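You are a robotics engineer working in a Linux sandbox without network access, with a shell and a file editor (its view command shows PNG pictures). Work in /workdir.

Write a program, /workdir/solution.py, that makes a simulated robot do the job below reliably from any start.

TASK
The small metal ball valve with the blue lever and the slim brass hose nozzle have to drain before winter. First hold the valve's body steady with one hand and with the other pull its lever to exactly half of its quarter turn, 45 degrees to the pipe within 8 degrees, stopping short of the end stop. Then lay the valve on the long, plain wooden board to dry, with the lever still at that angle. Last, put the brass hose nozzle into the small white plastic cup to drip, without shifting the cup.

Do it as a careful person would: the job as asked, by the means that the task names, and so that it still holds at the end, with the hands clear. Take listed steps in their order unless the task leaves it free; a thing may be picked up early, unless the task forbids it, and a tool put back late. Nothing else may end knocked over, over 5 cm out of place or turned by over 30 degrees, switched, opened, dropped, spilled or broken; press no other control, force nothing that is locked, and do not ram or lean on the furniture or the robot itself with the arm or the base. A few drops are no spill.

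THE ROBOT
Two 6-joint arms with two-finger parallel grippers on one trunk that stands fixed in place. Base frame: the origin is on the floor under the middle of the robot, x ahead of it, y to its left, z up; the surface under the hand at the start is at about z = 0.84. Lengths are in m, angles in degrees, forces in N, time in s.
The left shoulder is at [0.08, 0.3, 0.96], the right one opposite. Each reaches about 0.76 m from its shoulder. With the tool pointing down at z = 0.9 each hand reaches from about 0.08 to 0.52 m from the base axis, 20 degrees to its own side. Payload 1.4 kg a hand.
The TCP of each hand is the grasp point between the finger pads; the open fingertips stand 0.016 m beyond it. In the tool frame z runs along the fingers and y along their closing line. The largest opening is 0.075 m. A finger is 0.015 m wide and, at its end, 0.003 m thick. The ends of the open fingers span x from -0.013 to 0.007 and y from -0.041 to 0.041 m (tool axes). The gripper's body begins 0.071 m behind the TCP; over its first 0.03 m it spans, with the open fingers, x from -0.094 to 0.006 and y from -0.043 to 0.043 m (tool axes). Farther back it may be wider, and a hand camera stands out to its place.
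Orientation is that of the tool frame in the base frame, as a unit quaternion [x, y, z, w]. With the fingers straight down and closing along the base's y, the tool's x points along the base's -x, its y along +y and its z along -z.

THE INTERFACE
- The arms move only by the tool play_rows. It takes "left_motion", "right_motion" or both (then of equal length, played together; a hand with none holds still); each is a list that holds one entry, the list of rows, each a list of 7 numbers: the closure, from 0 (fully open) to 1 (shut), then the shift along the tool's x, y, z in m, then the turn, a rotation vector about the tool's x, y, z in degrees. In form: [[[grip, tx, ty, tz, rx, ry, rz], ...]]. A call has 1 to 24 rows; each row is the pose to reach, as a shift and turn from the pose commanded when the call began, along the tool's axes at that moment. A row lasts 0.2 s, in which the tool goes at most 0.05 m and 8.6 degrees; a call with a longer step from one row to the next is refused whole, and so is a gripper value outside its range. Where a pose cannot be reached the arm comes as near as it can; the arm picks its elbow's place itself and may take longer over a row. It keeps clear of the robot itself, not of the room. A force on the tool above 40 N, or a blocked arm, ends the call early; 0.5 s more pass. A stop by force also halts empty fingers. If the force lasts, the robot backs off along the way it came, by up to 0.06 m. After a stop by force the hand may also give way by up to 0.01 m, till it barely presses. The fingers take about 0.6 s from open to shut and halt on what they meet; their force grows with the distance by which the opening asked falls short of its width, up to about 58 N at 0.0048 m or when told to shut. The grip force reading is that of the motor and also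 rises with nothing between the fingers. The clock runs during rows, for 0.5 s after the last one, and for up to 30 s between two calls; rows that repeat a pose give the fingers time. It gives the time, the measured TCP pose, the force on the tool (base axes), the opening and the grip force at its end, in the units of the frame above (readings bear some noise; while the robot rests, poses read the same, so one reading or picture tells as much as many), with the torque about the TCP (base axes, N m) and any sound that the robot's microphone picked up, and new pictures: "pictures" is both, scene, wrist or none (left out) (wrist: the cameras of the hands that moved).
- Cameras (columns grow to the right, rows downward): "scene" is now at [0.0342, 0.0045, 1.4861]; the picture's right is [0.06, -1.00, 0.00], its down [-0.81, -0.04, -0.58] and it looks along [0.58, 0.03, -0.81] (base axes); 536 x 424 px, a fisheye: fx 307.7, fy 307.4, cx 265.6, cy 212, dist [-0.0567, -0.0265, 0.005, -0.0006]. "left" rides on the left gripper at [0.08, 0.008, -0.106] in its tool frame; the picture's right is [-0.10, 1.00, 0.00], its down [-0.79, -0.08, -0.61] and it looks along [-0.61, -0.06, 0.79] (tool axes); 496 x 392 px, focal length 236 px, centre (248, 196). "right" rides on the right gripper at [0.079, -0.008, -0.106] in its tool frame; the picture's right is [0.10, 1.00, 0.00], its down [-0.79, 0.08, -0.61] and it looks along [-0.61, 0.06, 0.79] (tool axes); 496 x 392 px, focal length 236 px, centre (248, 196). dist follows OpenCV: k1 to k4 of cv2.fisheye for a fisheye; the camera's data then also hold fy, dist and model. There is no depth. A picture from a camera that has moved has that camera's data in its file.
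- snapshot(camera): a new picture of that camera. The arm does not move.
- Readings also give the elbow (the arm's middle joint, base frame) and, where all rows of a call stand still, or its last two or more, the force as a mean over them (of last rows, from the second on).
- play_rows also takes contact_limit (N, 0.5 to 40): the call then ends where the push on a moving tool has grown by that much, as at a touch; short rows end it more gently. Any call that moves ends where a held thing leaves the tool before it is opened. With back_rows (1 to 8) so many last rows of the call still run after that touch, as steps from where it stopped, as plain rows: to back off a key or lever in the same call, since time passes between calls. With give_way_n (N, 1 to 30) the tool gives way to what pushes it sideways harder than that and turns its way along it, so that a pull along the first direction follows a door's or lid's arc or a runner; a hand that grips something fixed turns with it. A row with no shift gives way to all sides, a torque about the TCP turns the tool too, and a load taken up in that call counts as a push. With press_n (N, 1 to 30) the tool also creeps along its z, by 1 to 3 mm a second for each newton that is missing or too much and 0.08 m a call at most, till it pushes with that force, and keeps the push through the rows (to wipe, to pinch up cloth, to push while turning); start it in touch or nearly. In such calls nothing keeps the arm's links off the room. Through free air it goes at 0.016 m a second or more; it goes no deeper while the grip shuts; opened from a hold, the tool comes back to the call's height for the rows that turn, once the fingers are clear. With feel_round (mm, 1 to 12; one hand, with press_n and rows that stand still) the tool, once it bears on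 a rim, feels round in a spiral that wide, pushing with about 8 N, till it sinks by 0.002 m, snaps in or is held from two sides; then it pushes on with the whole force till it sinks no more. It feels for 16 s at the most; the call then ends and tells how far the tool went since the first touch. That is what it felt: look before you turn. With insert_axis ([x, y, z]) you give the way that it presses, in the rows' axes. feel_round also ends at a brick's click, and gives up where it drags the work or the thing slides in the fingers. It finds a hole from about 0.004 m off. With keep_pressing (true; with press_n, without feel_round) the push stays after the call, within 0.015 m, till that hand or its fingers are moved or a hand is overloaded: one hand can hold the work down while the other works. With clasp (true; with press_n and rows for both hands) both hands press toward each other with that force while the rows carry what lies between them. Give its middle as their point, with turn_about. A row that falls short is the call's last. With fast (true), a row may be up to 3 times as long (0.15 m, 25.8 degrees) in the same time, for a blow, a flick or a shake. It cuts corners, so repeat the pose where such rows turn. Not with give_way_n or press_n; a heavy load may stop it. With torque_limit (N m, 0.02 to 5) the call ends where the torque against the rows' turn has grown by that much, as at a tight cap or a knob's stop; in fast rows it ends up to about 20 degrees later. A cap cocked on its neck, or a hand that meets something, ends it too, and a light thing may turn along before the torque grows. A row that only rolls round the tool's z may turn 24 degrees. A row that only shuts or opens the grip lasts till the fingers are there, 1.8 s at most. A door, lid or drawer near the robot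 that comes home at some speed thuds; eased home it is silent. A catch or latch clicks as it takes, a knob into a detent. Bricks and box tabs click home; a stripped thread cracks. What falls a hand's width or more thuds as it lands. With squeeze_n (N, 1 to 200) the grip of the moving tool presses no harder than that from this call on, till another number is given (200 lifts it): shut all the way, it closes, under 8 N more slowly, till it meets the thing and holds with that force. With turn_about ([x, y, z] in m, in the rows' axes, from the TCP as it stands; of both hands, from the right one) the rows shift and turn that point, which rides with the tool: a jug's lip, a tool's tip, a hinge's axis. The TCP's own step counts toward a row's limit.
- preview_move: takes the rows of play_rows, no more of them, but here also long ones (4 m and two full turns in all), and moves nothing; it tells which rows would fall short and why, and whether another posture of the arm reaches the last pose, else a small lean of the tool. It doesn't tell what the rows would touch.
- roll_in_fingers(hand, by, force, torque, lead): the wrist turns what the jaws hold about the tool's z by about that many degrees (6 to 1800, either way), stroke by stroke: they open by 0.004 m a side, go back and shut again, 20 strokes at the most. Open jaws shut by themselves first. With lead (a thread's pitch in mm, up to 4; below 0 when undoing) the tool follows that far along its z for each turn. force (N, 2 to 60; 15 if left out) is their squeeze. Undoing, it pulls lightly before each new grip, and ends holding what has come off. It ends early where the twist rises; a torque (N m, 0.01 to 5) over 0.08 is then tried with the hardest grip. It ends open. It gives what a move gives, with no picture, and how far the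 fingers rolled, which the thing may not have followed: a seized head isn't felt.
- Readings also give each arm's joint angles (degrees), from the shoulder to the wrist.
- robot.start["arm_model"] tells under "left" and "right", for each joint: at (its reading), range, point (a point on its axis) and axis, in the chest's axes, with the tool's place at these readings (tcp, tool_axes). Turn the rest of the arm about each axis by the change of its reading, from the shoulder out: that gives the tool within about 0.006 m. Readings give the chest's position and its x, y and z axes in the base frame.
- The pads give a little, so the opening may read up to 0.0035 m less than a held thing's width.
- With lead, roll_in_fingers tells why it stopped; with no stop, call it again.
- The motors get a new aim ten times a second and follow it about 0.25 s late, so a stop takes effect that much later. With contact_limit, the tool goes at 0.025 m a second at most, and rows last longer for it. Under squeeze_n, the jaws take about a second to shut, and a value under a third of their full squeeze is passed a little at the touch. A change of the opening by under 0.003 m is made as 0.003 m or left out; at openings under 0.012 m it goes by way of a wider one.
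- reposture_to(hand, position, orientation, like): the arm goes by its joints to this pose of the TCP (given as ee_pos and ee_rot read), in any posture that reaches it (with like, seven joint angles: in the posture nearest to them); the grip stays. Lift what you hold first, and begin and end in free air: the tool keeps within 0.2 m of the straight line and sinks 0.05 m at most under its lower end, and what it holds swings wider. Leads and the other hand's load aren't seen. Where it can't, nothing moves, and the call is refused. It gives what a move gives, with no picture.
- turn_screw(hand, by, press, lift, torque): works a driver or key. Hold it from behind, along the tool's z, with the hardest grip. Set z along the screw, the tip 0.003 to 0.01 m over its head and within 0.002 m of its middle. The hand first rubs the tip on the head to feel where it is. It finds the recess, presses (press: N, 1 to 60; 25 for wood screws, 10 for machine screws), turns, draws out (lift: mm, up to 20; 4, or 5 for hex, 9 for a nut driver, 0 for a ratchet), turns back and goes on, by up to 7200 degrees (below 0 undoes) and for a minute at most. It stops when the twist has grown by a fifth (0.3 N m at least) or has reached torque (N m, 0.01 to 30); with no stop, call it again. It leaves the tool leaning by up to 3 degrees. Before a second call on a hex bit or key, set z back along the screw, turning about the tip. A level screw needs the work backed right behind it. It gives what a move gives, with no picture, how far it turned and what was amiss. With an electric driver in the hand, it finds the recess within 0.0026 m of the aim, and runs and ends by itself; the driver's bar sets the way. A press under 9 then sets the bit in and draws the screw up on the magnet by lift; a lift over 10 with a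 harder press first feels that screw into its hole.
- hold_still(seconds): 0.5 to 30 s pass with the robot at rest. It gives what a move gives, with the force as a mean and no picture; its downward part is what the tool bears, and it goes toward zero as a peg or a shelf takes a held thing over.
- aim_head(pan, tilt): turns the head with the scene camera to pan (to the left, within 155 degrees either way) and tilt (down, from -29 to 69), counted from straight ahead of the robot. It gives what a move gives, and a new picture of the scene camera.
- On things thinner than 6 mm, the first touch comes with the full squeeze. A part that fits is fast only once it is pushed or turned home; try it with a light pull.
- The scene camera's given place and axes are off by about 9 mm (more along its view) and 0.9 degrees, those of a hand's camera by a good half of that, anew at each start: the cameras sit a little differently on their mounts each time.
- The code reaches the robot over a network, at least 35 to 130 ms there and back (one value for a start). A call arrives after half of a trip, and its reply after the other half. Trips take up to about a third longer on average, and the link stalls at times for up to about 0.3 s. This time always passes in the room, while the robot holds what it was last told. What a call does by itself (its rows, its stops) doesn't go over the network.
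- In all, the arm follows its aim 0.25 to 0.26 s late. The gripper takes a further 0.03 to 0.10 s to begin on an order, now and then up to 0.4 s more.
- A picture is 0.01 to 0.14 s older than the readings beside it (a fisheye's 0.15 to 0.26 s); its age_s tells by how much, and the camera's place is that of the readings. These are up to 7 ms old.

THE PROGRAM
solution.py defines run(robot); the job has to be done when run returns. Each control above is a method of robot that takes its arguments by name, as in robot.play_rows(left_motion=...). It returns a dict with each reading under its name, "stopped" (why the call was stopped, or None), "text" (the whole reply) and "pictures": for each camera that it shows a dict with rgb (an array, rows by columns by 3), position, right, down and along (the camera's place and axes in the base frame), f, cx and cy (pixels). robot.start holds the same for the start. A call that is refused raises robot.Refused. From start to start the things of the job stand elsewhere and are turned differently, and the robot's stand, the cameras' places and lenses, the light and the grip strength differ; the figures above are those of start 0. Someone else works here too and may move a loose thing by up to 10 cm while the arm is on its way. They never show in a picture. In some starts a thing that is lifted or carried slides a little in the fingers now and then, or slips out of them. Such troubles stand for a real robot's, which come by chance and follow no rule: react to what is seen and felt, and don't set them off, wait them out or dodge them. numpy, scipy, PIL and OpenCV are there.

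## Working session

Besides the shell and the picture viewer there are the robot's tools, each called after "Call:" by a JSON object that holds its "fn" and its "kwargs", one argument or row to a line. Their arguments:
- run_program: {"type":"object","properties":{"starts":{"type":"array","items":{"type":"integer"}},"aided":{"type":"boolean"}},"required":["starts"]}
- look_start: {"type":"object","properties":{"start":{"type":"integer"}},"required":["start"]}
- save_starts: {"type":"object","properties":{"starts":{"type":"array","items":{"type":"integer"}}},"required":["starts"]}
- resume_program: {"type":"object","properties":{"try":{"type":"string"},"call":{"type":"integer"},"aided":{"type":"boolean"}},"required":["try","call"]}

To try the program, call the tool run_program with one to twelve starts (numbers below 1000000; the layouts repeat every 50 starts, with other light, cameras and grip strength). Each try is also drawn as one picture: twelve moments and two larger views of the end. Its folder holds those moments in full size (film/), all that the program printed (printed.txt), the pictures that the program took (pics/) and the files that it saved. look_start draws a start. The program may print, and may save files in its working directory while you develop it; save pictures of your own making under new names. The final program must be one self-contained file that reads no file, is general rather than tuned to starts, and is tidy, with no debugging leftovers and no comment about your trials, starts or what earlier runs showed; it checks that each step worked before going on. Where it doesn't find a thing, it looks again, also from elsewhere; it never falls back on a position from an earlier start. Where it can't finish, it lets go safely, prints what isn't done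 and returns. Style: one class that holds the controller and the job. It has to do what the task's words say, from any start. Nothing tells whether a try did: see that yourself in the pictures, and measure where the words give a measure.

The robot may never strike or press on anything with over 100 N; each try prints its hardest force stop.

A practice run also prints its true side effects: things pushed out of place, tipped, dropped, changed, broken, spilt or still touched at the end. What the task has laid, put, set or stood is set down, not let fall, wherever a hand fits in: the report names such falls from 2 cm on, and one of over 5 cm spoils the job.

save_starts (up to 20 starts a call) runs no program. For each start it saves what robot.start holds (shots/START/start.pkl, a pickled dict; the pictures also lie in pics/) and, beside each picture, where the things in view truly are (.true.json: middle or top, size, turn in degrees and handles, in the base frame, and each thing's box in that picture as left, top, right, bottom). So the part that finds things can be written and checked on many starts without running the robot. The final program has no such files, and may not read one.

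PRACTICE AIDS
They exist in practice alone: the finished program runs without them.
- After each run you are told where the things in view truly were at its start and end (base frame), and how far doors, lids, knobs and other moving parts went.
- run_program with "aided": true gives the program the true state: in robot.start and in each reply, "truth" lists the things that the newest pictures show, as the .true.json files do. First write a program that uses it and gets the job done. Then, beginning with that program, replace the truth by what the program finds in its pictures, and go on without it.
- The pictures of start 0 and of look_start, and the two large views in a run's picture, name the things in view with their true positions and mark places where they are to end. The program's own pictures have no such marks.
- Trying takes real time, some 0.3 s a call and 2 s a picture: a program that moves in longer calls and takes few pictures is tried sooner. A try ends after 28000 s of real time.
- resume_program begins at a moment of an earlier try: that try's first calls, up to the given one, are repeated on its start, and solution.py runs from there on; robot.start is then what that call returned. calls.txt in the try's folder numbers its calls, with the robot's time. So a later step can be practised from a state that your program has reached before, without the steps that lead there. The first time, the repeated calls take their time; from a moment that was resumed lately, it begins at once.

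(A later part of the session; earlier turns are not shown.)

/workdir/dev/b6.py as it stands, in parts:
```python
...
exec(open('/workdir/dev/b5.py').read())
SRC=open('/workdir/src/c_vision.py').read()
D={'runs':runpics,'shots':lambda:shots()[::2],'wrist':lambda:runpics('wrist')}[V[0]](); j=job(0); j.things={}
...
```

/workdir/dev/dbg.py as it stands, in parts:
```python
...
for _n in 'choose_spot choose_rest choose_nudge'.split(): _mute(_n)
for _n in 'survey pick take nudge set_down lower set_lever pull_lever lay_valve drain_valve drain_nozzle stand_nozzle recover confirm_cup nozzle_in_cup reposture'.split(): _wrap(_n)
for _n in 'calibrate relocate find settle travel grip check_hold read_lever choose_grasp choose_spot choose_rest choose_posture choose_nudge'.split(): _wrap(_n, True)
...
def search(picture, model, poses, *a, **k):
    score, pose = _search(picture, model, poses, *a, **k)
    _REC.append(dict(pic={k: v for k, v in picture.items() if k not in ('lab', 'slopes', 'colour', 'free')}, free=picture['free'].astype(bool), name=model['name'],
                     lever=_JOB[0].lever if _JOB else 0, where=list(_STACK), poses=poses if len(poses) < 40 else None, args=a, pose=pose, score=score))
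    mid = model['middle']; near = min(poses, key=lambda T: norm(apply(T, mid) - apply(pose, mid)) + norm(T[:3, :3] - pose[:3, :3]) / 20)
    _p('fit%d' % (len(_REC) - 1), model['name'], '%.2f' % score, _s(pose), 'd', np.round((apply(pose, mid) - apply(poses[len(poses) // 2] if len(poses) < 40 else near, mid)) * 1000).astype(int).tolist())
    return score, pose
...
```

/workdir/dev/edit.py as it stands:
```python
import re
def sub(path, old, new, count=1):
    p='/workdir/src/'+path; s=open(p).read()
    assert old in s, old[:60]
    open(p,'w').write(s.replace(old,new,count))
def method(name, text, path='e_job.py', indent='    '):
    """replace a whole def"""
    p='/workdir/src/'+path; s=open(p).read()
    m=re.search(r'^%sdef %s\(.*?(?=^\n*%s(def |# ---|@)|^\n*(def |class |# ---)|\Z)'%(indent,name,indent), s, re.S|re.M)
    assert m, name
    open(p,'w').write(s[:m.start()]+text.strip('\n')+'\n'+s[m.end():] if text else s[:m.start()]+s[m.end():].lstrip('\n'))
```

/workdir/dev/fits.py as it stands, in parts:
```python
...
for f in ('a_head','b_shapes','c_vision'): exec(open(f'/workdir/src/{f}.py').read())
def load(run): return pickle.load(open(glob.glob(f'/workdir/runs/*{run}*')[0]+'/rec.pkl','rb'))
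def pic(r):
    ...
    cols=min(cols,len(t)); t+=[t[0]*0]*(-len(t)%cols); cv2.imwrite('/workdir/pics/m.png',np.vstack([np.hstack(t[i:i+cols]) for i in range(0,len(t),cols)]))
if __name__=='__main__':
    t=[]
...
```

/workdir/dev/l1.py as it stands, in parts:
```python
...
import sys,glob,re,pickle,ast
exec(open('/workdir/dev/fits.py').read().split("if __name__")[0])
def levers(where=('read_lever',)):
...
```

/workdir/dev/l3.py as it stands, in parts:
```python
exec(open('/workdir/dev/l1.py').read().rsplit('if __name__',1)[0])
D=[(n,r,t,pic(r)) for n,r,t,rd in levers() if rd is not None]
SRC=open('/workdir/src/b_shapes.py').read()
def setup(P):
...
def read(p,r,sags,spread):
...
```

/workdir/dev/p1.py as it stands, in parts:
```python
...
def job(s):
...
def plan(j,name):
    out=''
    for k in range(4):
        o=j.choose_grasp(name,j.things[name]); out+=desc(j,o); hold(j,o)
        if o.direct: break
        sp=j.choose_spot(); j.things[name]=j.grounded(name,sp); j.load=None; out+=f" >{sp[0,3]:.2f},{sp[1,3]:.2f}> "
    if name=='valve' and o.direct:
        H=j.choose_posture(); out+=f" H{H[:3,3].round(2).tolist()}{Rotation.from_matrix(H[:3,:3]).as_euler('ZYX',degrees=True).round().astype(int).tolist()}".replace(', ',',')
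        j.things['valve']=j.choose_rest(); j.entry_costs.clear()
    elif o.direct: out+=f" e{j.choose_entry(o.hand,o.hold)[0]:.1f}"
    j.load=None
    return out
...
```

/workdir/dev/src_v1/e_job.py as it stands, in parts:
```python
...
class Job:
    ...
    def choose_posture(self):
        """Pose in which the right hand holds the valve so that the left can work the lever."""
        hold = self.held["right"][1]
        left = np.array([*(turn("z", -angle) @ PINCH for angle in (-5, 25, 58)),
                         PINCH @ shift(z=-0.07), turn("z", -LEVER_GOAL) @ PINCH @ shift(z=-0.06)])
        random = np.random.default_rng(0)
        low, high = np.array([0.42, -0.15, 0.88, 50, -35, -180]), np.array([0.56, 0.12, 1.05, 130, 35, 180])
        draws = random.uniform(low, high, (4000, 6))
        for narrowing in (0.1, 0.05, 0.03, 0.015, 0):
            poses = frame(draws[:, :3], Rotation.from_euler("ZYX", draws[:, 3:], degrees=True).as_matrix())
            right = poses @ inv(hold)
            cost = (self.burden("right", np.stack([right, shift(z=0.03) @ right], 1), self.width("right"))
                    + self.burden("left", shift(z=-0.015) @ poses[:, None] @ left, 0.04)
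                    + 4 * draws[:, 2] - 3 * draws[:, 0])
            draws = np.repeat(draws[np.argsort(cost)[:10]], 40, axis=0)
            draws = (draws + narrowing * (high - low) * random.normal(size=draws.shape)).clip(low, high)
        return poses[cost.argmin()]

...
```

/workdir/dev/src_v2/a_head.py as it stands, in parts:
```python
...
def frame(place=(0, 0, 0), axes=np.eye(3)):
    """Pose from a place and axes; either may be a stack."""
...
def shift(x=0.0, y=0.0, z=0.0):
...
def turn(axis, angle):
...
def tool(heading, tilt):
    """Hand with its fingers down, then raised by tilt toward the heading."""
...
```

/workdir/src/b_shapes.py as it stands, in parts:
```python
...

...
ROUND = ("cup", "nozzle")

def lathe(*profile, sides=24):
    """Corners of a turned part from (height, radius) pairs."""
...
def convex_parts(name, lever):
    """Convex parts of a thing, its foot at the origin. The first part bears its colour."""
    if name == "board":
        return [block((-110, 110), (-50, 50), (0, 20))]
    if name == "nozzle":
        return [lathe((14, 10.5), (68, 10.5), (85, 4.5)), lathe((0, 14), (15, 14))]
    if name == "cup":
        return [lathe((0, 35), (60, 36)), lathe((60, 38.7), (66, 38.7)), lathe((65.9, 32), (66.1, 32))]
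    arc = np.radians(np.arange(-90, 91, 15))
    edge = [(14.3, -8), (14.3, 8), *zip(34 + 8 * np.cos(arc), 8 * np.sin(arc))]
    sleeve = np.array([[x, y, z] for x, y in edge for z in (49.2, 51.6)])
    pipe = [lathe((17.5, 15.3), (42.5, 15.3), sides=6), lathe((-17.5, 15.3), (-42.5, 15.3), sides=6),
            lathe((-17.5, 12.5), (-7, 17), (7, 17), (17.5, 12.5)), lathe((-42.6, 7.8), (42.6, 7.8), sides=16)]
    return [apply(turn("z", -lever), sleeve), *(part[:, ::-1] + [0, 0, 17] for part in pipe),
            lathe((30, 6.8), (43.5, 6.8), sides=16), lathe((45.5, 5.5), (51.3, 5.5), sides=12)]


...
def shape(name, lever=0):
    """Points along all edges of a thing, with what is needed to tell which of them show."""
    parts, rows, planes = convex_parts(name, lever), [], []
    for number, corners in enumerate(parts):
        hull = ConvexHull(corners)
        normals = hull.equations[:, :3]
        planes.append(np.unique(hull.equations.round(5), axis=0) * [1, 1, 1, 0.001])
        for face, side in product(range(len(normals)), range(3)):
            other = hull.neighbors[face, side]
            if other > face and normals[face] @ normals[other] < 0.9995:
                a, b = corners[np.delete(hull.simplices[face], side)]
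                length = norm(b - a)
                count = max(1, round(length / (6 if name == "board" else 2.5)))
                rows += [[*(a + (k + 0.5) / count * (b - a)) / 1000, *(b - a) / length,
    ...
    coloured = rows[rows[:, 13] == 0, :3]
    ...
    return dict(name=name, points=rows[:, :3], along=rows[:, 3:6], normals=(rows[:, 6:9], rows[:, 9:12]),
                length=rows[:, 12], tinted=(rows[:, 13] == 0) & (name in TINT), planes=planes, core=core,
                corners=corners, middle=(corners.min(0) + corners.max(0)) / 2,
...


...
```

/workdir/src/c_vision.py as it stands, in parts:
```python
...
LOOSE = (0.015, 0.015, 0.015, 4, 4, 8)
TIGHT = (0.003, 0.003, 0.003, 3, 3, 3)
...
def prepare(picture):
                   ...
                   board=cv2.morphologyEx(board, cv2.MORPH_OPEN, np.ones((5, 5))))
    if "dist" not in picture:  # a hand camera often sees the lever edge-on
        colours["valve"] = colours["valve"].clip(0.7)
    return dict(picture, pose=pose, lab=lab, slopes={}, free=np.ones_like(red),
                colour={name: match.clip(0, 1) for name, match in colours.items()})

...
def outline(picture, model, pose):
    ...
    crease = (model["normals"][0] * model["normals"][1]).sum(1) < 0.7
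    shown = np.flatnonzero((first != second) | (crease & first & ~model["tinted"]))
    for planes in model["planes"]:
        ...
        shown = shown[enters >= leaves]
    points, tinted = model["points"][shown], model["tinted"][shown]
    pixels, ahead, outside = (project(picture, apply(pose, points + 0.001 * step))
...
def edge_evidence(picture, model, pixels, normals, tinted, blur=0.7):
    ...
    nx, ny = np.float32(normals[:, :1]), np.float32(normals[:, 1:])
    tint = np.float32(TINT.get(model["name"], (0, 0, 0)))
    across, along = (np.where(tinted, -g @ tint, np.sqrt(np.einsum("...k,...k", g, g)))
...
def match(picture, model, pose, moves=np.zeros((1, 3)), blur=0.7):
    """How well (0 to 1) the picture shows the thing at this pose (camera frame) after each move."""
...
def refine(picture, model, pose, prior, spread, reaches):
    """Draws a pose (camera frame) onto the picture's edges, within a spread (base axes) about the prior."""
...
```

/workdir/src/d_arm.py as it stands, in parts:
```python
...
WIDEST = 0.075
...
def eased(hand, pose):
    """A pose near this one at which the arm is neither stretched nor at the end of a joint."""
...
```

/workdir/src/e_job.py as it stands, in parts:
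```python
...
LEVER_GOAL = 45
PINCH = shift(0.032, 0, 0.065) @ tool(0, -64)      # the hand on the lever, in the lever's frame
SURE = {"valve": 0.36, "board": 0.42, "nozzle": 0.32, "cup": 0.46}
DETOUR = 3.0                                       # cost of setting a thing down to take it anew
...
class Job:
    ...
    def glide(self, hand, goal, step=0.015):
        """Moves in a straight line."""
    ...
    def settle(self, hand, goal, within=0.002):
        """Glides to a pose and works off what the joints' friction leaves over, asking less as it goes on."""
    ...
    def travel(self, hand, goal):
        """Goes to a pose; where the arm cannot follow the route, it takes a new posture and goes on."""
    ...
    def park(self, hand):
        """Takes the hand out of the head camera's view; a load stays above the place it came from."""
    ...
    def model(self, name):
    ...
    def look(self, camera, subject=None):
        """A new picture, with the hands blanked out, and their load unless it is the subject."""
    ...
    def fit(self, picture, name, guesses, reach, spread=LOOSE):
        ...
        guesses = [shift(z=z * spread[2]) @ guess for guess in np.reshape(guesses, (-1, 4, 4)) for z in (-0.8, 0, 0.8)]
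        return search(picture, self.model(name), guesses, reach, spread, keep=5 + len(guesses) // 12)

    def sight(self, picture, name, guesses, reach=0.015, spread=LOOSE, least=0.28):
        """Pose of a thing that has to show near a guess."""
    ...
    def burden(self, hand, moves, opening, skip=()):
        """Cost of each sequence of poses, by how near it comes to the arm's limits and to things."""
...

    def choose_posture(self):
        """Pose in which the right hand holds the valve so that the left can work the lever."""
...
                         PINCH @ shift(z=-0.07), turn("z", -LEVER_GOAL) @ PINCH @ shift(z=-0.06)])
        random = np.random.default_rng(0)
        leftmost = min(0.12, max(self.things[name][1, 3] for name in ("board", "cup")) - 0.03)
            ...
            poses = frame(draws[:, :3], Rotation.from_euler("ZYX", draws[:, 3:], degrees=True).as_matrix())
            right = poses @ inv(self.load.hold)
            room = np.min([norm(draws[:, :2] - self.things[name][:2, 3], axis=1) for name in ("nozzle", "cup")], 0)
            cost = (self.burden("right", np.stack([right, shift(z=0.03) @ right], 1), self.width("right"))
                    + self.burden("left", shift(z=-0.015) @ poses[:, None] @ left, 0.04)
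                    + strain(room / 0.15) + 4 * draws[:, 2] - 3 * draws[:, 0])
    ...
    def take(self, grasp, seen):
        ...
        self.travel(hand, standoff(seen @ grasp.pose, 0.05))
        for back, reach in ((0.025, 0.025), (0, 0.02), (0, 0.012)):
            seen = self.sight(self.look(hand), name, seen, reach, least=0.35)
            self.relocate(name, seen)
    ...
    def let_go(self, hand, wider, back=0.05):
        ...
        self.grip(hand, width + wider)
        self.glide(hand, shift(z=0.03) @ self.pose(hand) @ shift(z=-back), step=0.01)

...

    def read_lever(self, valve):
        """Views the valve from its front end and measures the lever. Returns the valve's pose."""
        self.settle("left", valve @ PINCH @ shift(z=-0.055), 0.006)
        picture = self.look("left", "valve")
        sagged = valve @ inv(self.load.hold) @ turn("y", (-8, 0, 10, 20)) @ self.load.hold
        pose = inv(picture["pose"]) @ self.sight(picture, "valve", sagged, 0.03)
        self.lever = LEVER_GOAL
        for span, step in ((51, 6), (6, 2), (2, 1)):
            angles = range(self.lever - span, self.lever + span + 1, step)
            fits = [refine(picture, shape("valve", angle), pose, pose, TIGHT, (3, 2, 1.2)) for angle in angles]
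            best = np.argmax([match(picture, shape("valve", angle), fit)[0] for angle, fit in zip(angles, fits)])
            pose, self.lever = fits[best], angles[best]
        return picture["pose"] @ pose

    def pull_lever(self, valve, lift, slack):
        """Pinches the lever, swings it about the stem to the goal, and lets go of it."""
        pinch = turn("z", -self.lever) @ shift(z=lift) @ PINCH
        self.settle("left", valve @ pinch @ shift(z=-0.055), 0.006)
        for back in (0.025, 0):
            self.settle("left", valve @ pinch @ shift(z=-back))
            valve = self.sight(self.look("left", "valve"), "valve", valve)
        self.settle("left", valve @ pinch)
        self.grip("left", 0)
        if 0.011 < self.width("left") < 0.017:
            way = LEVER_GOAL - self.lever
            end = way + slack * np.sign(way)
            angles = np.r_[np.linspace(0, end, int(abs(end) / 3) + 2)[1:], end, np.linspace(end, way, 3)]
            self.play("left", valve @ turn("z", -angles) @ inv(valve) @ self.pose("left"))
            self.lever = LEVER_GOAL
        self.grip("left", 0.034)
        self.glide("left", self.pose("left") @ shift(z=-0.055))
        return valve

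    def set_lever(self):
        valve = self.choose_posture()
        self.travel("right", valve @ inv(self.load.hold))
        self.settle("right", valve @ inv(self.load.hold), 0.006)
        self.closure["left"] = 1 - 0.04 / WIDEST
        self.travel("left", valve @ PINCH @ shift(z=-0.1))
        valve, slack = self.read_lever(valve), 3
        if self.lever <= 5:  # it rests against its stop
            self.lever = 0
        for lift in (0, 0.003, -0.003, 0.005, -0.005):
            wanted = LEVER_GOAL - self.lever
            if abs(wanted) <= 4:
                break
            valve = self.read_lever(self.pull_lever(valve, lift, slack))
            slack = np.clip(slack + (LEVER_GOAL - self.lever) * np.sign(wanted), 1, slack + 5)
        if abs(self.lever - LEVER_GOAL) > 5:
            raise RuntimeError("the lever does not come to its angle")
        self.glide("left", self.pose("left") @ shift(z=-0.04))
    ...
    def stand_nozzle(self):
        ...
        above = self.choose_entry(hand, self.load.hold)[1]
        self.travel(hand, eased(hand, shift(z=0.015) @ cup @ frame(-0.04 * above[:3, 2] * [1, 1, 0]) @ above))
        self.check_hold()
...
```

```bash
cd /workdir; sed -n '112,300p' runs/027_start4/log.txt | grep -v "^ *\. \|head_err\|= find\|travel . .330\|board\[" | cut -c1-170
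```

```text
      fit17 cup 0.65 [618 62 841|0 0 0] d [28, -18, 1]
  = nozzle_in_cup False
  > survey nozzle cup t=113 #73
    fit18 nozzle 0.54 [738 -107 840|0 0 0] d [68, 53, 0]
    fit19 cup 0.65 [619 62 841|0 0 0] d [29, -18, 1]
  > pick nozzle t=114 #75
    choose_grasp <nozzle right c0.73 o75 D [0 0 63|-160 65 -180]>
    travel r [665 -133 964|-160 65 -180] miss [-5, -2, 4] clear 73 #76
    fit20 nozzle 0.72 [744 -103 842|0 3 0] d [8, 4, -2]
    choose_grasp <nozzle right c1.01 o75 D [0 0 63|-160 65 180]>
    > take <nozzle right c1.01 o75 D [0 0 63|-160 65 180]> [744 -103 842|0 3 0] t=119 #77
      travel r [706 -118 943|-162 62 177] miss [3, 2, 6] clear 33 #78
      fit21 nozzle 0.74 [739 -105 844|0 0 0] d [-7, -2, 2]
      settle r [718 -112 918|-159 65 -179] miss [-1, 1, -4] clear 22 #83
      fit22 nozzle 0.72 [744 -102 846|0 -3 3] d [2, 1, 2]
      settle r [740 -105 909|-163 69 176] miss [1, -1, 3] clear 11 #87
      fit23 nozzle 0.68 [748 -102 843|-1 -10 6] d [-1, -2, -4]
      ~ STOP stopped in row 2 (right hand): the arm was blocked (hand on something outside); the commanded pose is now the measured one
      ! drain_nozzle/pick/take/settle: RuntimeError('a move was stopped: stopped in row 2 (right hand): the arm was blocked (hand on something outside); the commanded pos
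> recover t=129 #89
  grip r 0.0746
> drain_nozzle t=138 #93
  > nozzle_in_cup t=138 #93
    > survey cup t=138 #93
      fit24 cup 0.64 [622 63 840|0 0 0] d [32, -17, 0]
  = nozzle_in_cup False
  > survey nozzle cup t=139 #95
    fit25 nozzle 0.54 [741 -106 840|0 0 0] d [71, -26, 0]
    fit26 cup 0.64 [622 63 841|0 0 0] d [32, -17, 1]
  > pick nozzle t=140 #97
    choose_grasp <nozzle right c1.08 o75 D [0 0 63|-180 65 -180]>
    travel r [664 -106 964|180 65 180] miss [-4, -1, 10] clear 73 #98
    fit27 nozzle 0.76 [741 -105 844|0 -2 0] d [-2, 1, 0]
    choose_grasp <nozzle right c1.01 o75 D [0 0 63|-180 65 -180]>
    > take <nozzle right c1.01 o75 D [0 0 63|-180 65 -180]> [741 -105 844|0 -2 0] t=145 #99
      travel r [693 -106 942|179 67 179] miss [-5, 4, -8] clear 35 #100
      fit28 nozzle 0.75 [740 -109 845|0 -3 1] d [-2, -4, 0]
      settle r [713 -110 917|178 68 178] miss [0, -2, -4] clear 17 #105
      fit29 nozzle 0.75 [746 -107 844|0 -10 1] d [0, 1, -1]
      ~ STOP stopped in row 1 (right hand): the arm was blocked (hand on something outside); the commanded pose is now the measured one
      ! drain_nozzle/pick/take/settle: RuntimeError('a move was stopped: stopped in row 1 (right hand): the arm was blocked (hand on something outside); the commanded pos
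> recover t=154 #109
  grip r 0.0746
> drain_nozzle t=162 #113
  > nozzle_in_cup t=162 #113
    > survey cup t=162 #113
      fit30 cup 0.64 [618 62 841|0 0 0] d [28, -18, 1]
  = nozzle_in_cup False
  > survey nozzle cup t=164 #115
    fit31 nozzle 0.55 [738 -108 840|0 0 0] d [68, -28, 0]
    fit32 cup 0.64 [618 62 841|0 0 0] d [28, -18, 1]
  > pick nozzle t=165 #117
    choose_grasp <nozzle right c2.12 o75 D [0 0 63|-140 65 180]>
    travel r [679 -158 964|-140 65 180] miss [-5, -1, 5] clear 71 #118
    fit33 nozzle 0.78 [773 -77 840|0 -2 -1] d [33, 32, -4]
    choose_grasp <nozzle right c11.31 o75 D [0 0 63|-170 70 -180]>
    > take <nozzle right c11.31 o75 D [0 0 63|-170 70 -180]> [773 -77 840|0 -2 -1] t=170 #119
      travel r [724 -84 934|-167 72 -177] miss [1, 0, 4] clear 31 #120
      fit34 nozzle 0.63 [745 -106 842|0 3 -3] d [-24, -28, 2]
      settle r [725 -107 915|-164 67 -174] miss [1, 1, 1] clear 20 #123
      fit35 nozzle 0.71 [738 -109 844|0 0 1] d [-9, -5, 2]
      settle r [738 -110 907|-173 70 177] miss [1, 0, 0] clear 7 #127
      fit36 nozzle 0.63 [746 -105 844|0 -7 3] d [3, 2, -1]
      ~ STOP stopped in row 1 (right hand): the arm was blocked (hand on something outside); the commanded pose is now the measured one
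      ! drain_nozzle/pick/take/settle: RuntimeError('a move was stopped: stopped in row 1 (right hand): the arm was blocked (hand on something outside); the commanded pos
> recover t=180 #130
  grip r 0.0746
> drain_nozzle t=188 #134
  > nozzle_in_cup t=188 #134
    > survey cup t=188 #134
      fit37 cup 0.64 [612 58 841|0 0 0] d [22, -22, 1]
  = nozzle_in_cup False
  > survey nozzle cup t=189 #136
    fit38 nozzle 0.54 [733 -112 839|0 0 0] d [63, -32, -1]
    fit39 cup 0.65 [612 58 841|0 0 0] d [22, -22, 1]
  > pick nozzle t=191 #138
    choose_grasp <nozzle right c1.12 o75 D [0 0 63|-140 65 -180]>
    travel r [674 -161 964|-140 65 180] miss [-5, -3, 4] clear 73 #139
    fit40 nozzle 0.78 [775 -76 842|0 -2 -1] d [39, 36, -2]
    choose_grasp <nozzle right c14.23 o75 D [0 0 63|-160 70 -180]>
    > take <nozzle right c14.23 o75 D [0 0 63|-160 70 -180]> [775 -76 842|0 -2 -1] t=196 #140
      travel r [727 -91 935|-156 72 -176] miss [-2, 2, 1] clear 30 #141
      fit41 nozzle 0.69 [744 -104 849|0 -3 1] d [-32, -29, 7]
      settle r [717 -113 918|-160 74 -180] miss [-1, 0, 0] clear 9 #145
      fit42 nozzle 0.68 [747 -106 844|0 -2 0] d [5, -1, -5]
      settle r [745 -106 907|-157 71 -177] miss [0, 0, -2] clear -3 #149
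      fit43 nozzle 0.57 [748 -103 845|0 -3 1] d [0, 2, 1]
      settle r [745 -104 908|-160 73 180] miss [-1, -2, -5] clear -1 #154
         TRUE hose nozzle ([0.738, -0.11, 0.883], -159.0, 1)
      grip r 0.0164
         TRUE hose nozzle ([0.733, -0.111, 0.908], -159.0, 3)
      fit44 nozzle 0.52 [740 -104 869|0 3 1] d [3, 3, 3]
      hold [-4 -3 60|-153 71 -173] 0.0164
  > stand_nozzle t=211 #157
       TRUE hose nozzle ([0.587, 0.026, 0.985], -139.0, 10)
    travel r [593 37 1001|-135 61 -176] miss [0, -1, 5] clear 39 #158
    fit45 nozzle 0.61 [599 45 940|20 6 -3] d [10, 12, -5]
    hold [-16 -10 63|-154 69 -174] 0.0164
    fit46 cup 0.47 [621 65 848|0 -1 1] d [4, 6, 8]
       TRUE hose nozzle ([0.6, 0.046, 0.997], -147.0, 7)
       TRUE hose nozzle ([0.603, 0.048, 0.986], -147.0, 7)
    settle r [609 53 1003|-144 64 -175] miss [0, 1, 3] clear 36 #162
    fit47 cup 0.10 [622 65 846|0 -1 0] d [1, 0, -1]
    > confirm_cup t=217 #163
      fit48 cup 0.64 [616 59 840|0 0 0] d [27, -21, 0]
       TRUE hose nozzle ([0.603, 0.047, 0.975], -147.0, 7)
    settle r [609 53 998|-144 64 -175] miss [0, 1, -2] clear 26 #165
    fit49 cup 0.29 [621 64 846|0 -1 1] d [1, -1, -1]
    > confirm_cup t=219 #166
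      fit50 cup 0.66 [618 60 840|0 0 0] d [28, -20, 0]
       TRUE hose nozzle ([0.606, 0.05, 0.948], -147.0, 7)
       TRUE hose nozzle ([0.609, 0.051, 0.947], -148.0, 10)
       TRUE hose nozzle ([0.595, 0.041, 0.931], -148.0, 17)
       TRUE mixing cup ([0.596, 0.044, 0.875], -21.0, 3)
       TRUE hose nozzle ([0.591, 0.038, 0.909], -148.0, 22)
       TRUE mixing cup ([0.581, 0.034, 0.873], -22.0, 0)
       TRUE hose nozzle ([0.601, 0.046, 0.921], -148.0, 17)
       TRUE mixing cup ([0.582, 0.035, 0.873], -21.0, 0)
       TRUE hose nozzle ([0.6, 0.045, 0.932], -148.0, 17)
    settle r [609 53 957|-144 64 -175] miss [0, -1, -4] clear -17 #174
    > lower [609 53 917|-144 64 -175] t=226 #174
         TRUE hose nozzle ([0.602, 0.046, 0.93], -148.0, 16)
         TRUE hose nozzle ([0.601, 0.045, 0.918], -148.0, 16)
         TRUE mixing cup ([0.583, 0.035, 0.873], -21.0, 0)
         TRUE hose nozzle ([0.602, 0.047, 0.917], -148.0, 15)
         TRUE mixing cup ([0.584, 0.036, 0.873], -21.0, 0)
         TRUE hose nozzle ([0.601, 0.046, 0.906], -148.0, 15)
         TRUE mixing cup ([0.585, 0.036, 0.873], -21.0, 0)
         TRUE hose nozzle ([0.602, 0.047, 0.902], -148.0, 15)
         TRUE mixing cup ([0.586, 0.036, 0.873], -19.0, 0)
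         TRUE hose nozzle ([0.604, 0.048, 0.901], -148.0, 14)
         TRUE mixing cup ([0.589, 0.034, 0.873], -14.0, 0)
         TRUE hose nozzle ([0.605, 0.049, 0.901], -148.0, 13)
         TRUE mixing cup ([0.591, 0.034, 0.873], -13.0, 1)
         TRUE hose nozzle ([0.606, 0.049, 0.9], -148.0, 11)
         TRUE mixing cup ([0.591, 0.034, 0.874], -12.0, 1)
         TRUE hose nozzle ([0.604, 0.048, 0.9], -148.0, 11)
         TRUE mixing cup ([0.59, 0.033, 0.873], -12.0, 0)
    ~ right hand out of reach, approached as far as the arm can: row 1 (row 1: the arm can't take that pose from this posture; short by 0.0 m and 3.0 degree
       TRUE hose nozzle ([0.599, 0.042, 0.887], -147.0, 0)
       TRUE mixing cup ([0.591, 0.033, 0.873], -12.0, 0)
    grip r 0.0213
    grip r 0.0302
       TRUE hose nozzle ([0.594, 0.039, 0.887], -148.0, 0)
       TRUE mixing cup ([0.585, 0.03, 0.873], -14.0, 0)
  > nozzle_in_cup t=241 #186
    > survey cup t=241 #186
      fit51 cup 0.49 [582 28 841|0 0 0] d [-8, 28, 1]
```

```bash
cd /workdir; python3 dev/fits.py 027_start4 23 29 33 40 44 45 46 47; sed -n '176,198p' runs/027_start8/log.txt | cut -c1-150;  grep -n "pull_lever" -A14 runs/027_start7/log.txt | grep -v TRUE | head -34 | cut -c1-120
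```

```text
    travel l [600 201 977|110 55 -180] miss [-1, 5, 9] clear 75 #104
    fit28 nozzle 0.65 [639 119 840|0 -3 -1] d [13, -15, -4]
    = find [639 119 840|0 -3 -1]
    head_error [-0.001, 0.017, 0.0] [637 120 840|0 0 0]
    choose_grasp <nozzle left c0.07 o75 D [0 0 63|110 60 -180]>
    > take <nozzle left c0.07 o75 D [0 0 63|110 60 -180]> [639 119 840|0 -3 -1] t=192 #105
      travel l [619 161 941|105 62 174] miss [1, 0, -14] clear 29 #106
      fit29 nozzle 0.62 [637 95 853|0 0 -4] d [0, -22, 13]
      head_error [-0.001, 0.017, 0.0] [637 98 840|0 0 0]
      settle l [630 121 927|114 64 -176] miss [0, 0, -1] clear 23 #111
      fit30 nozzle 0.60 [638 93 850|0 -3 -3] d [-2, -2, -3]
      head_error [0.001, 0.019, 0.0] [635 96 840|0 0 0]
         TRUE mixing cup ([0.623, 0.044, 0.873], 151.0, 0)
         TRUE mixing cup ([0.625, 0.039, 0.873], 152.0, 0)
      settle l [634 97 913|106 64 175] miss [1, -1, -3] clear 9 #114
      fit31 nozzle 0.69 [632 98 852|0 -2 -4] d [-5, 5, 1]
      head_error [0.006, 0.014, 0.0] [630 101 840|0 0 0]
      settle l [629 102 914|108 64 178] miss [-1, -2, -2] clear 10 #117
         TRUE hose nozzle ([0.624, 0.133, 0.884], -107.0, 7)
      grip l 0.0066
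      ! drain_nozzle/pick/take: RuntimeError('the fingers missed the nozzle')
> recover t=203 #118
     TRUE hose nozzle ([0.629, 0.135, 0.882], -108.0, 0)
110:    > pull_lever [541 108 938|115 -9 -80] 0 3 t=123 #65
112-      settle l [429 142 966|-127 -6 -102] miss [-1, 0, 0] clear 62 #67
114-      settle l [452 123 960|-127 -6 -102] miss [2, -1, 2] clear 57 #70
115-      fit17 valve 0.49 [558 104 923|114 -7 -79] d [16, -4, -15]
116-      settle l [487 105 939|-129 -7 -102] miss [0, -1, -1] clear 34 #73
117-      fit18 valve 0.49 [585 106 908|115 -9 -72] d [28, 1, -11]
118-      settle l [516 106 933|-126 -12 -106] miss [1, 0, 0] clear 27 #76
120-      grip l 0.0
121-      grip l 0.034
122:    = pull_lever [585 106 908|115 -9 -72]
123-    settle l [476 139 949|-126 -12 -106] miss [4, 0, -3] clear 37 #79
124-    fit19 valve 0.63 [589 113 902|118 -14 -70] d [2, 2, 8]
125-    lever 0
126:    > pull_lever [589 113 902|118 -14 -70] 0.003 8 t=137 #80
128-      settle l [479 134 953|-121 -11 -112] miss [1, 0, 1] clear 56 #82
129-      settle l [502 118 942|-121 -11 -112] miss [0, 0, 1] clear 45 #84
130-      fit20 valve 0.61 [586 110 903|118 -14 -69] d [-3, -2, 1]
131-      settle l [518 103 934|-121 -11 -112] miss [0, -1, 1] clear 37 #86
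132-      fit21 valve 0.60 [587 109 902|117 -14 -69] d [1, 0, -1]
133-      settle l [519 103 934|-122 -12 -112] miss [0, -1, 0] clear 36 #88
136-      grip l 0.0
137-      grip l 0.034
138:    = pull_lever [587 109 902|117 -14 -69]
139-    settle l [481 136 953|-122 -12 -112] miss [3, -5, 0] clear 55 #91
140-    fit22 valve 0.59 [588 112 902|118 -14 -69] d [-3, -1, 13]
141-    lever 1
142:    > pull_lever [588 112 903|118 -14 -70] -0.003 13 t=148 #92
143-      settle l [483 138 952|-122 -11 -112] miss [0, 0, -1] clear 53 #93
144-      settle l [505 121 941|-122 -11 -112] miss [0, -1, 0] clear 42 #96
145-      fit23 valve 0.60 [588 109 902|117 -14 -70] d [0, -2, 0]
146-      settle l [524 106 931|-122 -11 -113] miss [-1, 0, -1] clear 30 #98
147-      fit24 valve 0.56 [588 109 903|117 -14 -70] d [1, 0, 0]
148-      settle l [525 106 932|-123 -11 -113] miss [-1, 0, -2] clear 30 #99
151-      grip l 0.0139
```

View /workdir/pics/m.png

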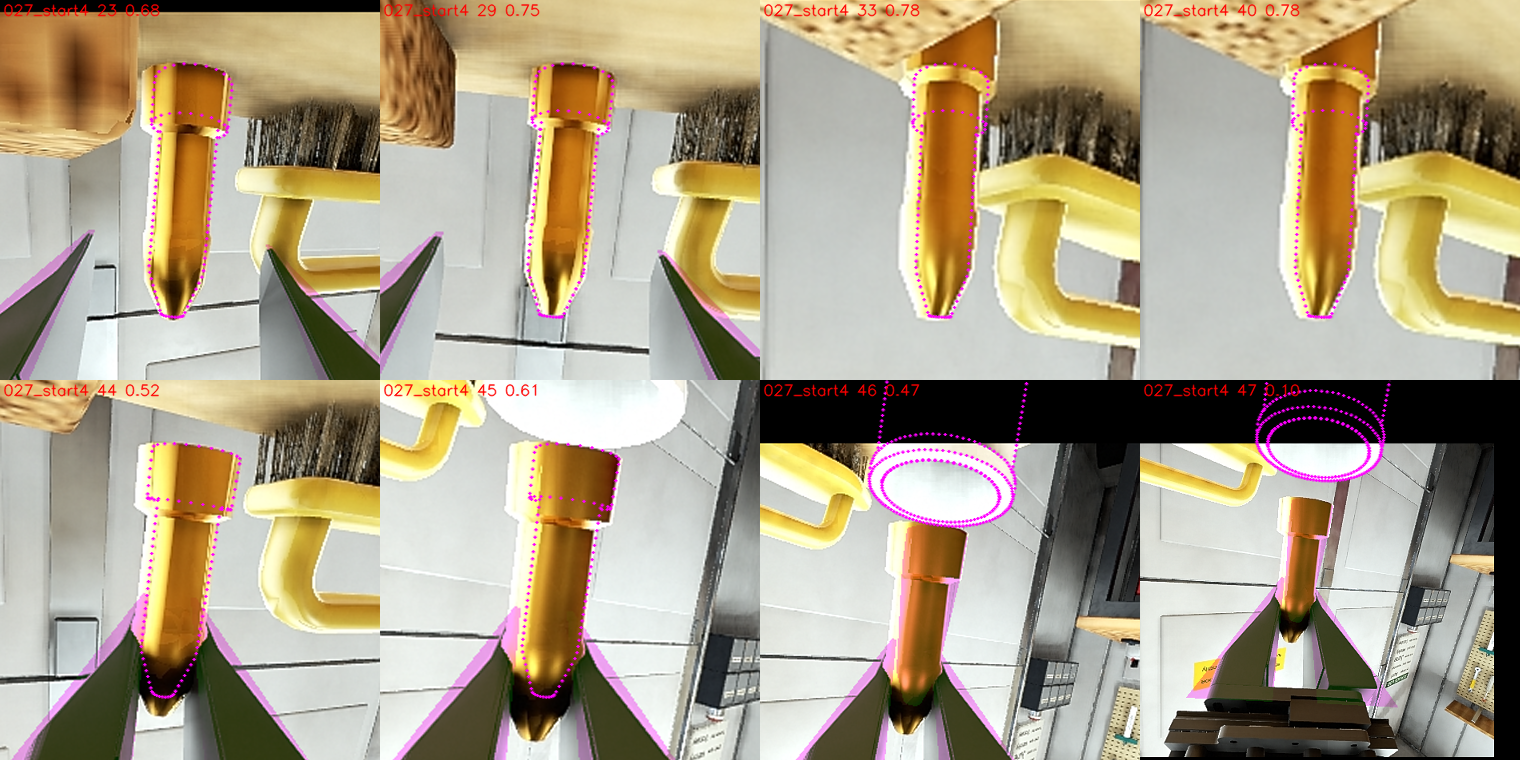

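```bash
cd /workdir; cat > /tmp/ed4.py <<'E'
import sys; sys.path.insert(0,'/workdir/dev')
from edit import *
sub('b_shapes.py','''# How the lever and the nozzle differ from what is around them, in Lab colours.
TINT = {"valve": (0, 0, -1), "nozzle": (-0.25, 0.25, 1)}
''','')
sub('b_shapes.py','tinted=(rows[:, 13] == 0) & (name in TINT)','coloured=rows[:, 13] == 0')
sub('c_vision.py','''    if "dist" not in picture:  # a hand camera often sees the lever edge-on
        colours["valve"] = colours["valve"].clip(0.7)
    return dict(picture, pose=pose, lab=lab, slopes={}, free=np.ones_like(red),''','''    tints = dict(valve=(0, 0, -1), nozzle=(-0.25, 0.25, 1))  # how they differ from what is around them, in Lab
    if "dist" not in picture:  # a hand camera often sees the lever edge-on, and glare on the nozzle
        colours["valve"] = colours["valve"].clip(0.7)
        del tints["nozzle"]
    return dict(picture, pose=pose, lab=lab, slopes={}, free=np.ones_like(red), tints=tints,''')
sub('c_vision.py','''    shown = np.flatnonzero((first != second) | (crease & first & ~model["tinted"]))''','''    tinted = model["coloured"] & (model["name"] in picture["tints"])
    shown = np.flatnonzero((first != second) | (crease & first & ~tinted))''')
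sub('c_vision.py','model["points"][shown], model["tinted"][shown]','model["points"][shown], tinted[shown]')
sub('c_vision.py','np.float32(TINT.get(model["name"], (0, 0, 0)))','np.float32(picture["tints"].get(model["name"], (0, 0, 0)))')
E
python3 /tmp/ed4.py; sed -i "s/'colour', 'free')}/'colour', 'free', 'tints')}/" dev/dbg.py
cat > dev/n4.py <<'E'
import glob
exec(open('/workdir/dev/fits.py').read().split("if __name__")[0])
D=[]
for d in sorted(glob.glob('/workdir/runs/0[12][0-5,9]*')):
    try: R=pickle.load(open(d+'/rec.pkl','rb'))
    except Exception: continue
    D+=[(r,pic(r)) for r in R if r['name']=='nozzle' and r.get('where',[0])[-1:]==['take'] and r['score']>.6 and r['pose'][2,2]>.9]
print(len(D)); SRC=open('/workdir/src/b_shapes.py').read()
P=dict(fr=14,fh=17,r=10.5,r2=10.5,t0=68,tr=4.5)
def score(P):
    exec(SRC.replace('[lathe((14, 10.5), (68, 10.5), (85, 4.5)), lathe((0, 14), (15, 14))]','[lathe(({fh}-1, {r}), ({t0}, {r2}), (85, {tr})), lathe((0, {fr}), ({fh}, {fr}))]'.format(**P)),globals()); M=shape('nozzle'); sc=[]
    for r,p in D:
        T=inv(p['pose'])@r['pose']; T=refine(p,M,T,T,(.01,.01,.01,5,5,5),(3,2,1.2,1.2)); sc.append(match(p,M,T)[0])
    return np.mean(sc)
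print(score(dict(P,fh=15))); best=score(P)
for step in (1,1,.5,.5,.3):
    for k in P:
        for d in (step,-step):
            Q=dict(P); Q[k]=round(P[k]+d*(1.5 if k in('fh','t0') else .5),2); s=score(Q)
            if s>best: best,P=s,Q; break
    print(round(best,4),P,flush=True)
E
timeout 500 python3 dev/n4.py; grep -n "fit16" -B6 runs/027_start7/log.txt | cut -c1-130; python3 dev/fits.py 027_start7 16 17 18 19
```

```text
23
0.7355432234697049
0.7364 {'fr': 14.5, 'fh': 15.5, 'r': 10.5, 'r2': 11.0, 't0': 68, 'tr': 4.0}
0.7376 {'fr': 14.0, 'fh': 15.5, 'r': 10.5, 'r2': 11.0, 't0': 68, 'tr': 4.0}
0.7412 {'fr': 14.25, 'fh': 15.5, 'r': 10.75, 'r2': 11.0, 't0': 68, 'tr': 4.25}
0.7412 {'fr': 14.25, 'fh': 15.5, 'r': 10.75, 'r2': 11.0, 't0': 68, 'tr': 4.25}
0.7412 {'fr': 14.25, 'fh': 15.5, 'r': 10.75, 'r2': 11.0, 't0': 68, 'tr': 4.25}
102-       TRUE ball valve ([0.568, 0.096, 0.922], 117.0, 69)
103-    travel r [568 84 942|-37 18 -97] miss [1, -4, 0] clear 22 #60
104-       TRUE ball valve ([0.567, 0.099, 0.921], 118.0, 71)
105-    settle r [568 84 942|-37 18 -97] miss [0, -1, 0] clear 24 #61
106-    travel l [420 165 994|-121 -6 -107] miss [0, 2, 4] clear 101 #62
107-    settle l [456 142 981|-121 -6 -107] miss [1, 0, 1] clear 83 #64
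108:    fit16 valve 0.37 [539 109 939|116 -9 -81] d [-35, -12, 7]
```

View /workdir/pics/m.png

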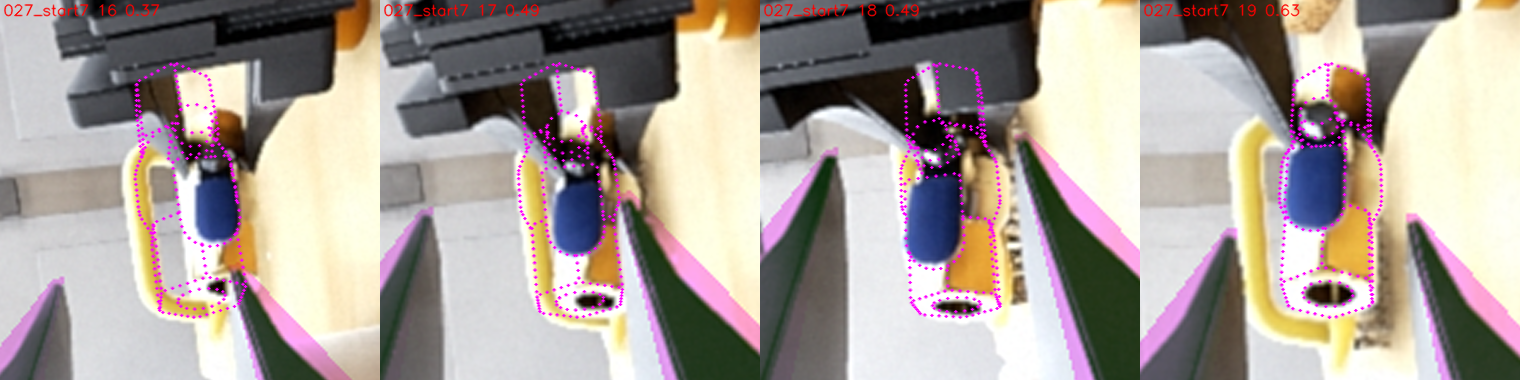

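```bash
cd /workdir; cat > /tmp/ed5.py <<'E'
import sys; sys.path.insert(0,'/workdir/dev')
from edit import *
J='e_job.py'
sub('b_shapes.py','[lathe((14, 10.5), (68, 10.5), (85, 4.5)), lathe((0, 14), (15, 14))]','[lathe((14.5, 10.7), (68, 11), (85, 4.3)), lathe((0, 14.2), (15.5, 14.2))]')
sub(J,'''PINCH = shift(0.032, 0, 0.065) @ tool(0, -64)      # the hand on the lever, in the lever's frame
''','''PINCH = shift(0.032, 0, 0.06) @ tool(0, -64)       # the hand on the lever, in the lever's frame
SWEEP = np.array([*turn("z", (10, -25, -63)) @ PINCH, *turn("z", (0, -LEVER_GOAL)) @ PINCH @ shift(z=-0.065)])
''')
sub(J,'''    def choose_posture(self):
        """Pose in which the right hand holds the valve so that the left can work the lever."""
        left = np.array([*(turn("z", -angle) @ PINCH for angle in (-10, 25, 63)),
                         PINCH @ shift(z=-0.07), turn("z", -LEVER_GOAL) @ PINCH @ shift(z=-0.06)])
''','''    def choose_posture(self, hold):
        """Pose in which the right hand holds the valve so that the left can work the lever."""
''')
sub(J,'right = poses @ inv(self.load.hold)','right = poses @ inv(hold)')
sub(J,'poses[:, None] @ left,','poses[:, None] @ SWEEP,')
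sub(J,'keep=5 + len(guesses) // 12','keep=min(5 + len(guesses) // 5, 20)')
sub(J,'''        for back, reach in ((0.025, 0.025), (0, 0.02), (0, 0.012)):
            seen = self.sight(self.look(hand), name, seen, reach, least=0.35)''','''        for back, reach, spread in ((0.025, 0.025, LOOSE), (0, 0.02, NEAR), (0, 0.012, NEAR)):
            seen = self.sight(self.look(hand), name, seen, reach, spread, least=0.35)''')
sub('c_vision.py','TIGHT = ','NEAR = (0.008, 0.008, 0.008, 1.5, 1.5, 3)\nTIGHT = ')
sub(J,'''        self.glide(hand, shift(z=0.03) @ self.pose(hand) @ shift(z=-back), step=0.01)''','''        self.glide(hand, eased(hand, shift(z=0.03) @ self.pose(hand) @ shift(z=-back)), step=0.01)''')
method('read_lever','''
    def read_lever(self, valve):
        """Measures the lever from two sides. Returns the valve's pose."""
        hold, angles = self.load.hold, []
        guesses = shift(z=(-0.024, 0, 0.024))[:, None] @ valve @ inv(hold) @ turn("y", (-8, 0, 10, 20)) @ hold
        for side in (25, 0):
            self.settle("left", valve @ turn("z", -side) @ PINCH @ shift(z=-0.06), 0.008)
            picture = self.look("left", "valve")
            pose = inv(picture["pose"]) @ self.sight(picture, "valve", guesses, 0.03, least=0.3)
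            score, angle, pose = fit_lever(picture, pose)
            if score < 0.45:
                raise RuntimeError("the lever does not show clearly")
            guesses = valve = picture["pose"] @ pose
            angles.append(angle)
            self.lever = round(np.mean(angles))
        return valve

    def present_valve(self):
        """Holds the valve where the left hand can swing the lever, allowing for how it is seen to sit."""
        hold, self.closure["left"] = self.load.hold, 1 - 0.04 / WIDEST
        for _ in range(3):
            planned = self.choose_posture(hold)
            self.travel("right", planned @ inv(hold))
            self.settle("right", planned @ inv(hold), 0.006)
            self.travel("left", planned @ turn("z", -25) @ PINCH @ shift(z=-0.1))
            valve = self.read_lever(planned)
            if self.burden("left", (valve @ SWEEP)[None], 0.04)[0] < 0.7:
                return valve
            hold = inv(self.pose("right")) @ valve
            self.glide("left", eased("left", self.pose("left") @ shift(z=-0.08)))
        raise RuntimeError("the left hand cannot follow the lever")
''')
open('/workdir/src/c_vision.py','a').write('''

def fit_lever(picture, pose):
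    """Best match, lever angle and pose (camera frame) of a valve that is about at this pose."""
    angle = 45
    for span, step in ((51, 6), (6, 2), (2, 1)):
        angles = range(angle - span, angle + span + 1, step)
        fits = [refine(picture, shape("valve", each), pose, pose, TIGHT, (3, 2, 1.2)) for each in angles]
        scores = [match(picture, shape("valve", each), fit)[0] for each, fit in zip(angles, fits)]
        angle, pose = angles[np.argmax(scores)], fits[np.argmax(scores)]
    return max(scores), angle, pose
''')
method('set_lever','''
    def set_lever(self):
        valve, slack = self.present_valve(), 3
        if self.lever <= 4:  # it rests against its stop
            self.lever = 0
        for lift in (0, -0.003, 0.003, -0.005, 0.005):
            wanted = LEVER_GOAL - self.lever
            if abs(wanted) <= 3:
                break
            valve = self.read_lever(self.pull_lever(valve, lift, slack))
            if abs(LEVER_GOAL - self.lever - wanted) > 1 or abs(wanted) < 10:
                slack = np.clip(slack + (LEVER_GOAL - self.lever) * np.sign(wanted), 1, slack + 4)
        if abs(self.lever - LEVER_GOAL) > 4:
            raise RuntimeError("the lever does not come to its angle")
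        self.glide("left", self.pose("left") @ shift(z=-0.04))
        self.park("left")
''')
sub(J,'frame(-0.04 * above[:3, 2] * [1, 1, 0])','frame(-0.055 * above[:3, 2] * [1, 1, 0])')
E
python3 /tmp/ed5.py; sed -i 's/H=j.choose_posture();/H=j.choose_posture(o.hold); out+=" b%.2f/%.2f"%(j.burden("left",(H@SWEEP)[None],.04)[0],j.burden("right",(H@inv(o.hold))[None,None],.026)[0]);/' dev/p1.py
cat > /tmp/t.py <<'E'
import sys; sys.argv=sys.argv[:1]
exec(open('/workdir/dev/p1.py').read())
for s in (0,4,10,19,47):
  for tilt in (16,28,40,55,65):
    j=job(s); o=SimpleNamespace(name='valve',hand='right',hold=inv(shift(-.031,0,.021)@tool(0,tilt)),pose=np.eye(4)); hold(j,o)
    H=j.choose_posture(o.hold); print(s,tilt,"%.2f/%.2f"%(j.burden("left",(H@SWEEP)[None],.04)[0],j.burden("right",(H@inv(o.hold))[None,None],.026)[0]),H[:3,3].round(2),end='; ')
  print()
E
python3 /tmp/t.py; sed -i "s/stand_nozzle recover/stand_nozzle present_valve recover/" dev/dbg.py; dev/build.sh dev/dbg.py
```

```text
0 16 0.10/0.01 [0.46 0.1  0.9 ]; 0 28 0.05/0.00 [0.45 0.08 0.91]; 0 40 0.00/0.00 [ 0.45 -0.02  0.92]; 0 55 0.04/0.01 [ 0.47 -0.02  0.93]; 0 65 0.20/0.00 [ 0.49 -0.05  0.98]; 
4 16 0.01/0.00 [0.5  0.01 0.93]; 4 28 0.01/0.00 [0.53 0.03 0.94]; 4 40 0.10/0.00 [0.53 0.03 0.94]; 4 55 0.11/0.01 [0.53 0.04 0.95]; 4 65 0.08/0.03 [0.53 0.03 0.97]; 
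10 16 0.19/0.00 [0.53 0.02 0.92]; 10 28 0.17/0.00 [0.54 0.02 0.94]; 10 40 0.15/0.00 [0.54 0.05 0.94]; 10 55 0.03/0.00 [0.5  0.   0.97]; 10 65 0.00/0.00 [ 0.49 -0.03  0.97]; 
19 16 0.00/0.00 [0.52 0.04 0.94]; 19 28 0.00/0.00 [0.52 0.04 0.92]; 19 40 0.01/0.00 [0.52 0.04 0.95]; 19 55 0.13/0.00 [0.5  0.04 0.96]; 19 65 0.06/0.00 [0.51 0.04 0.97]; 
47 16 0.17/0.00 [0.57 0.08 0.98]; 47 28 0.12/0.00 [0.57 0.09 0.99]; 47 40 0.21/0.00 [ 0.47 -0.04  0.92]; 47 55 0.01/0.00 [ 0.47 -0.02  0.94]; 47 65 0.01/0.00 [0.57 0.12 1.  ]; sed: -e expression #1, char 66: unknown option to 's'
```

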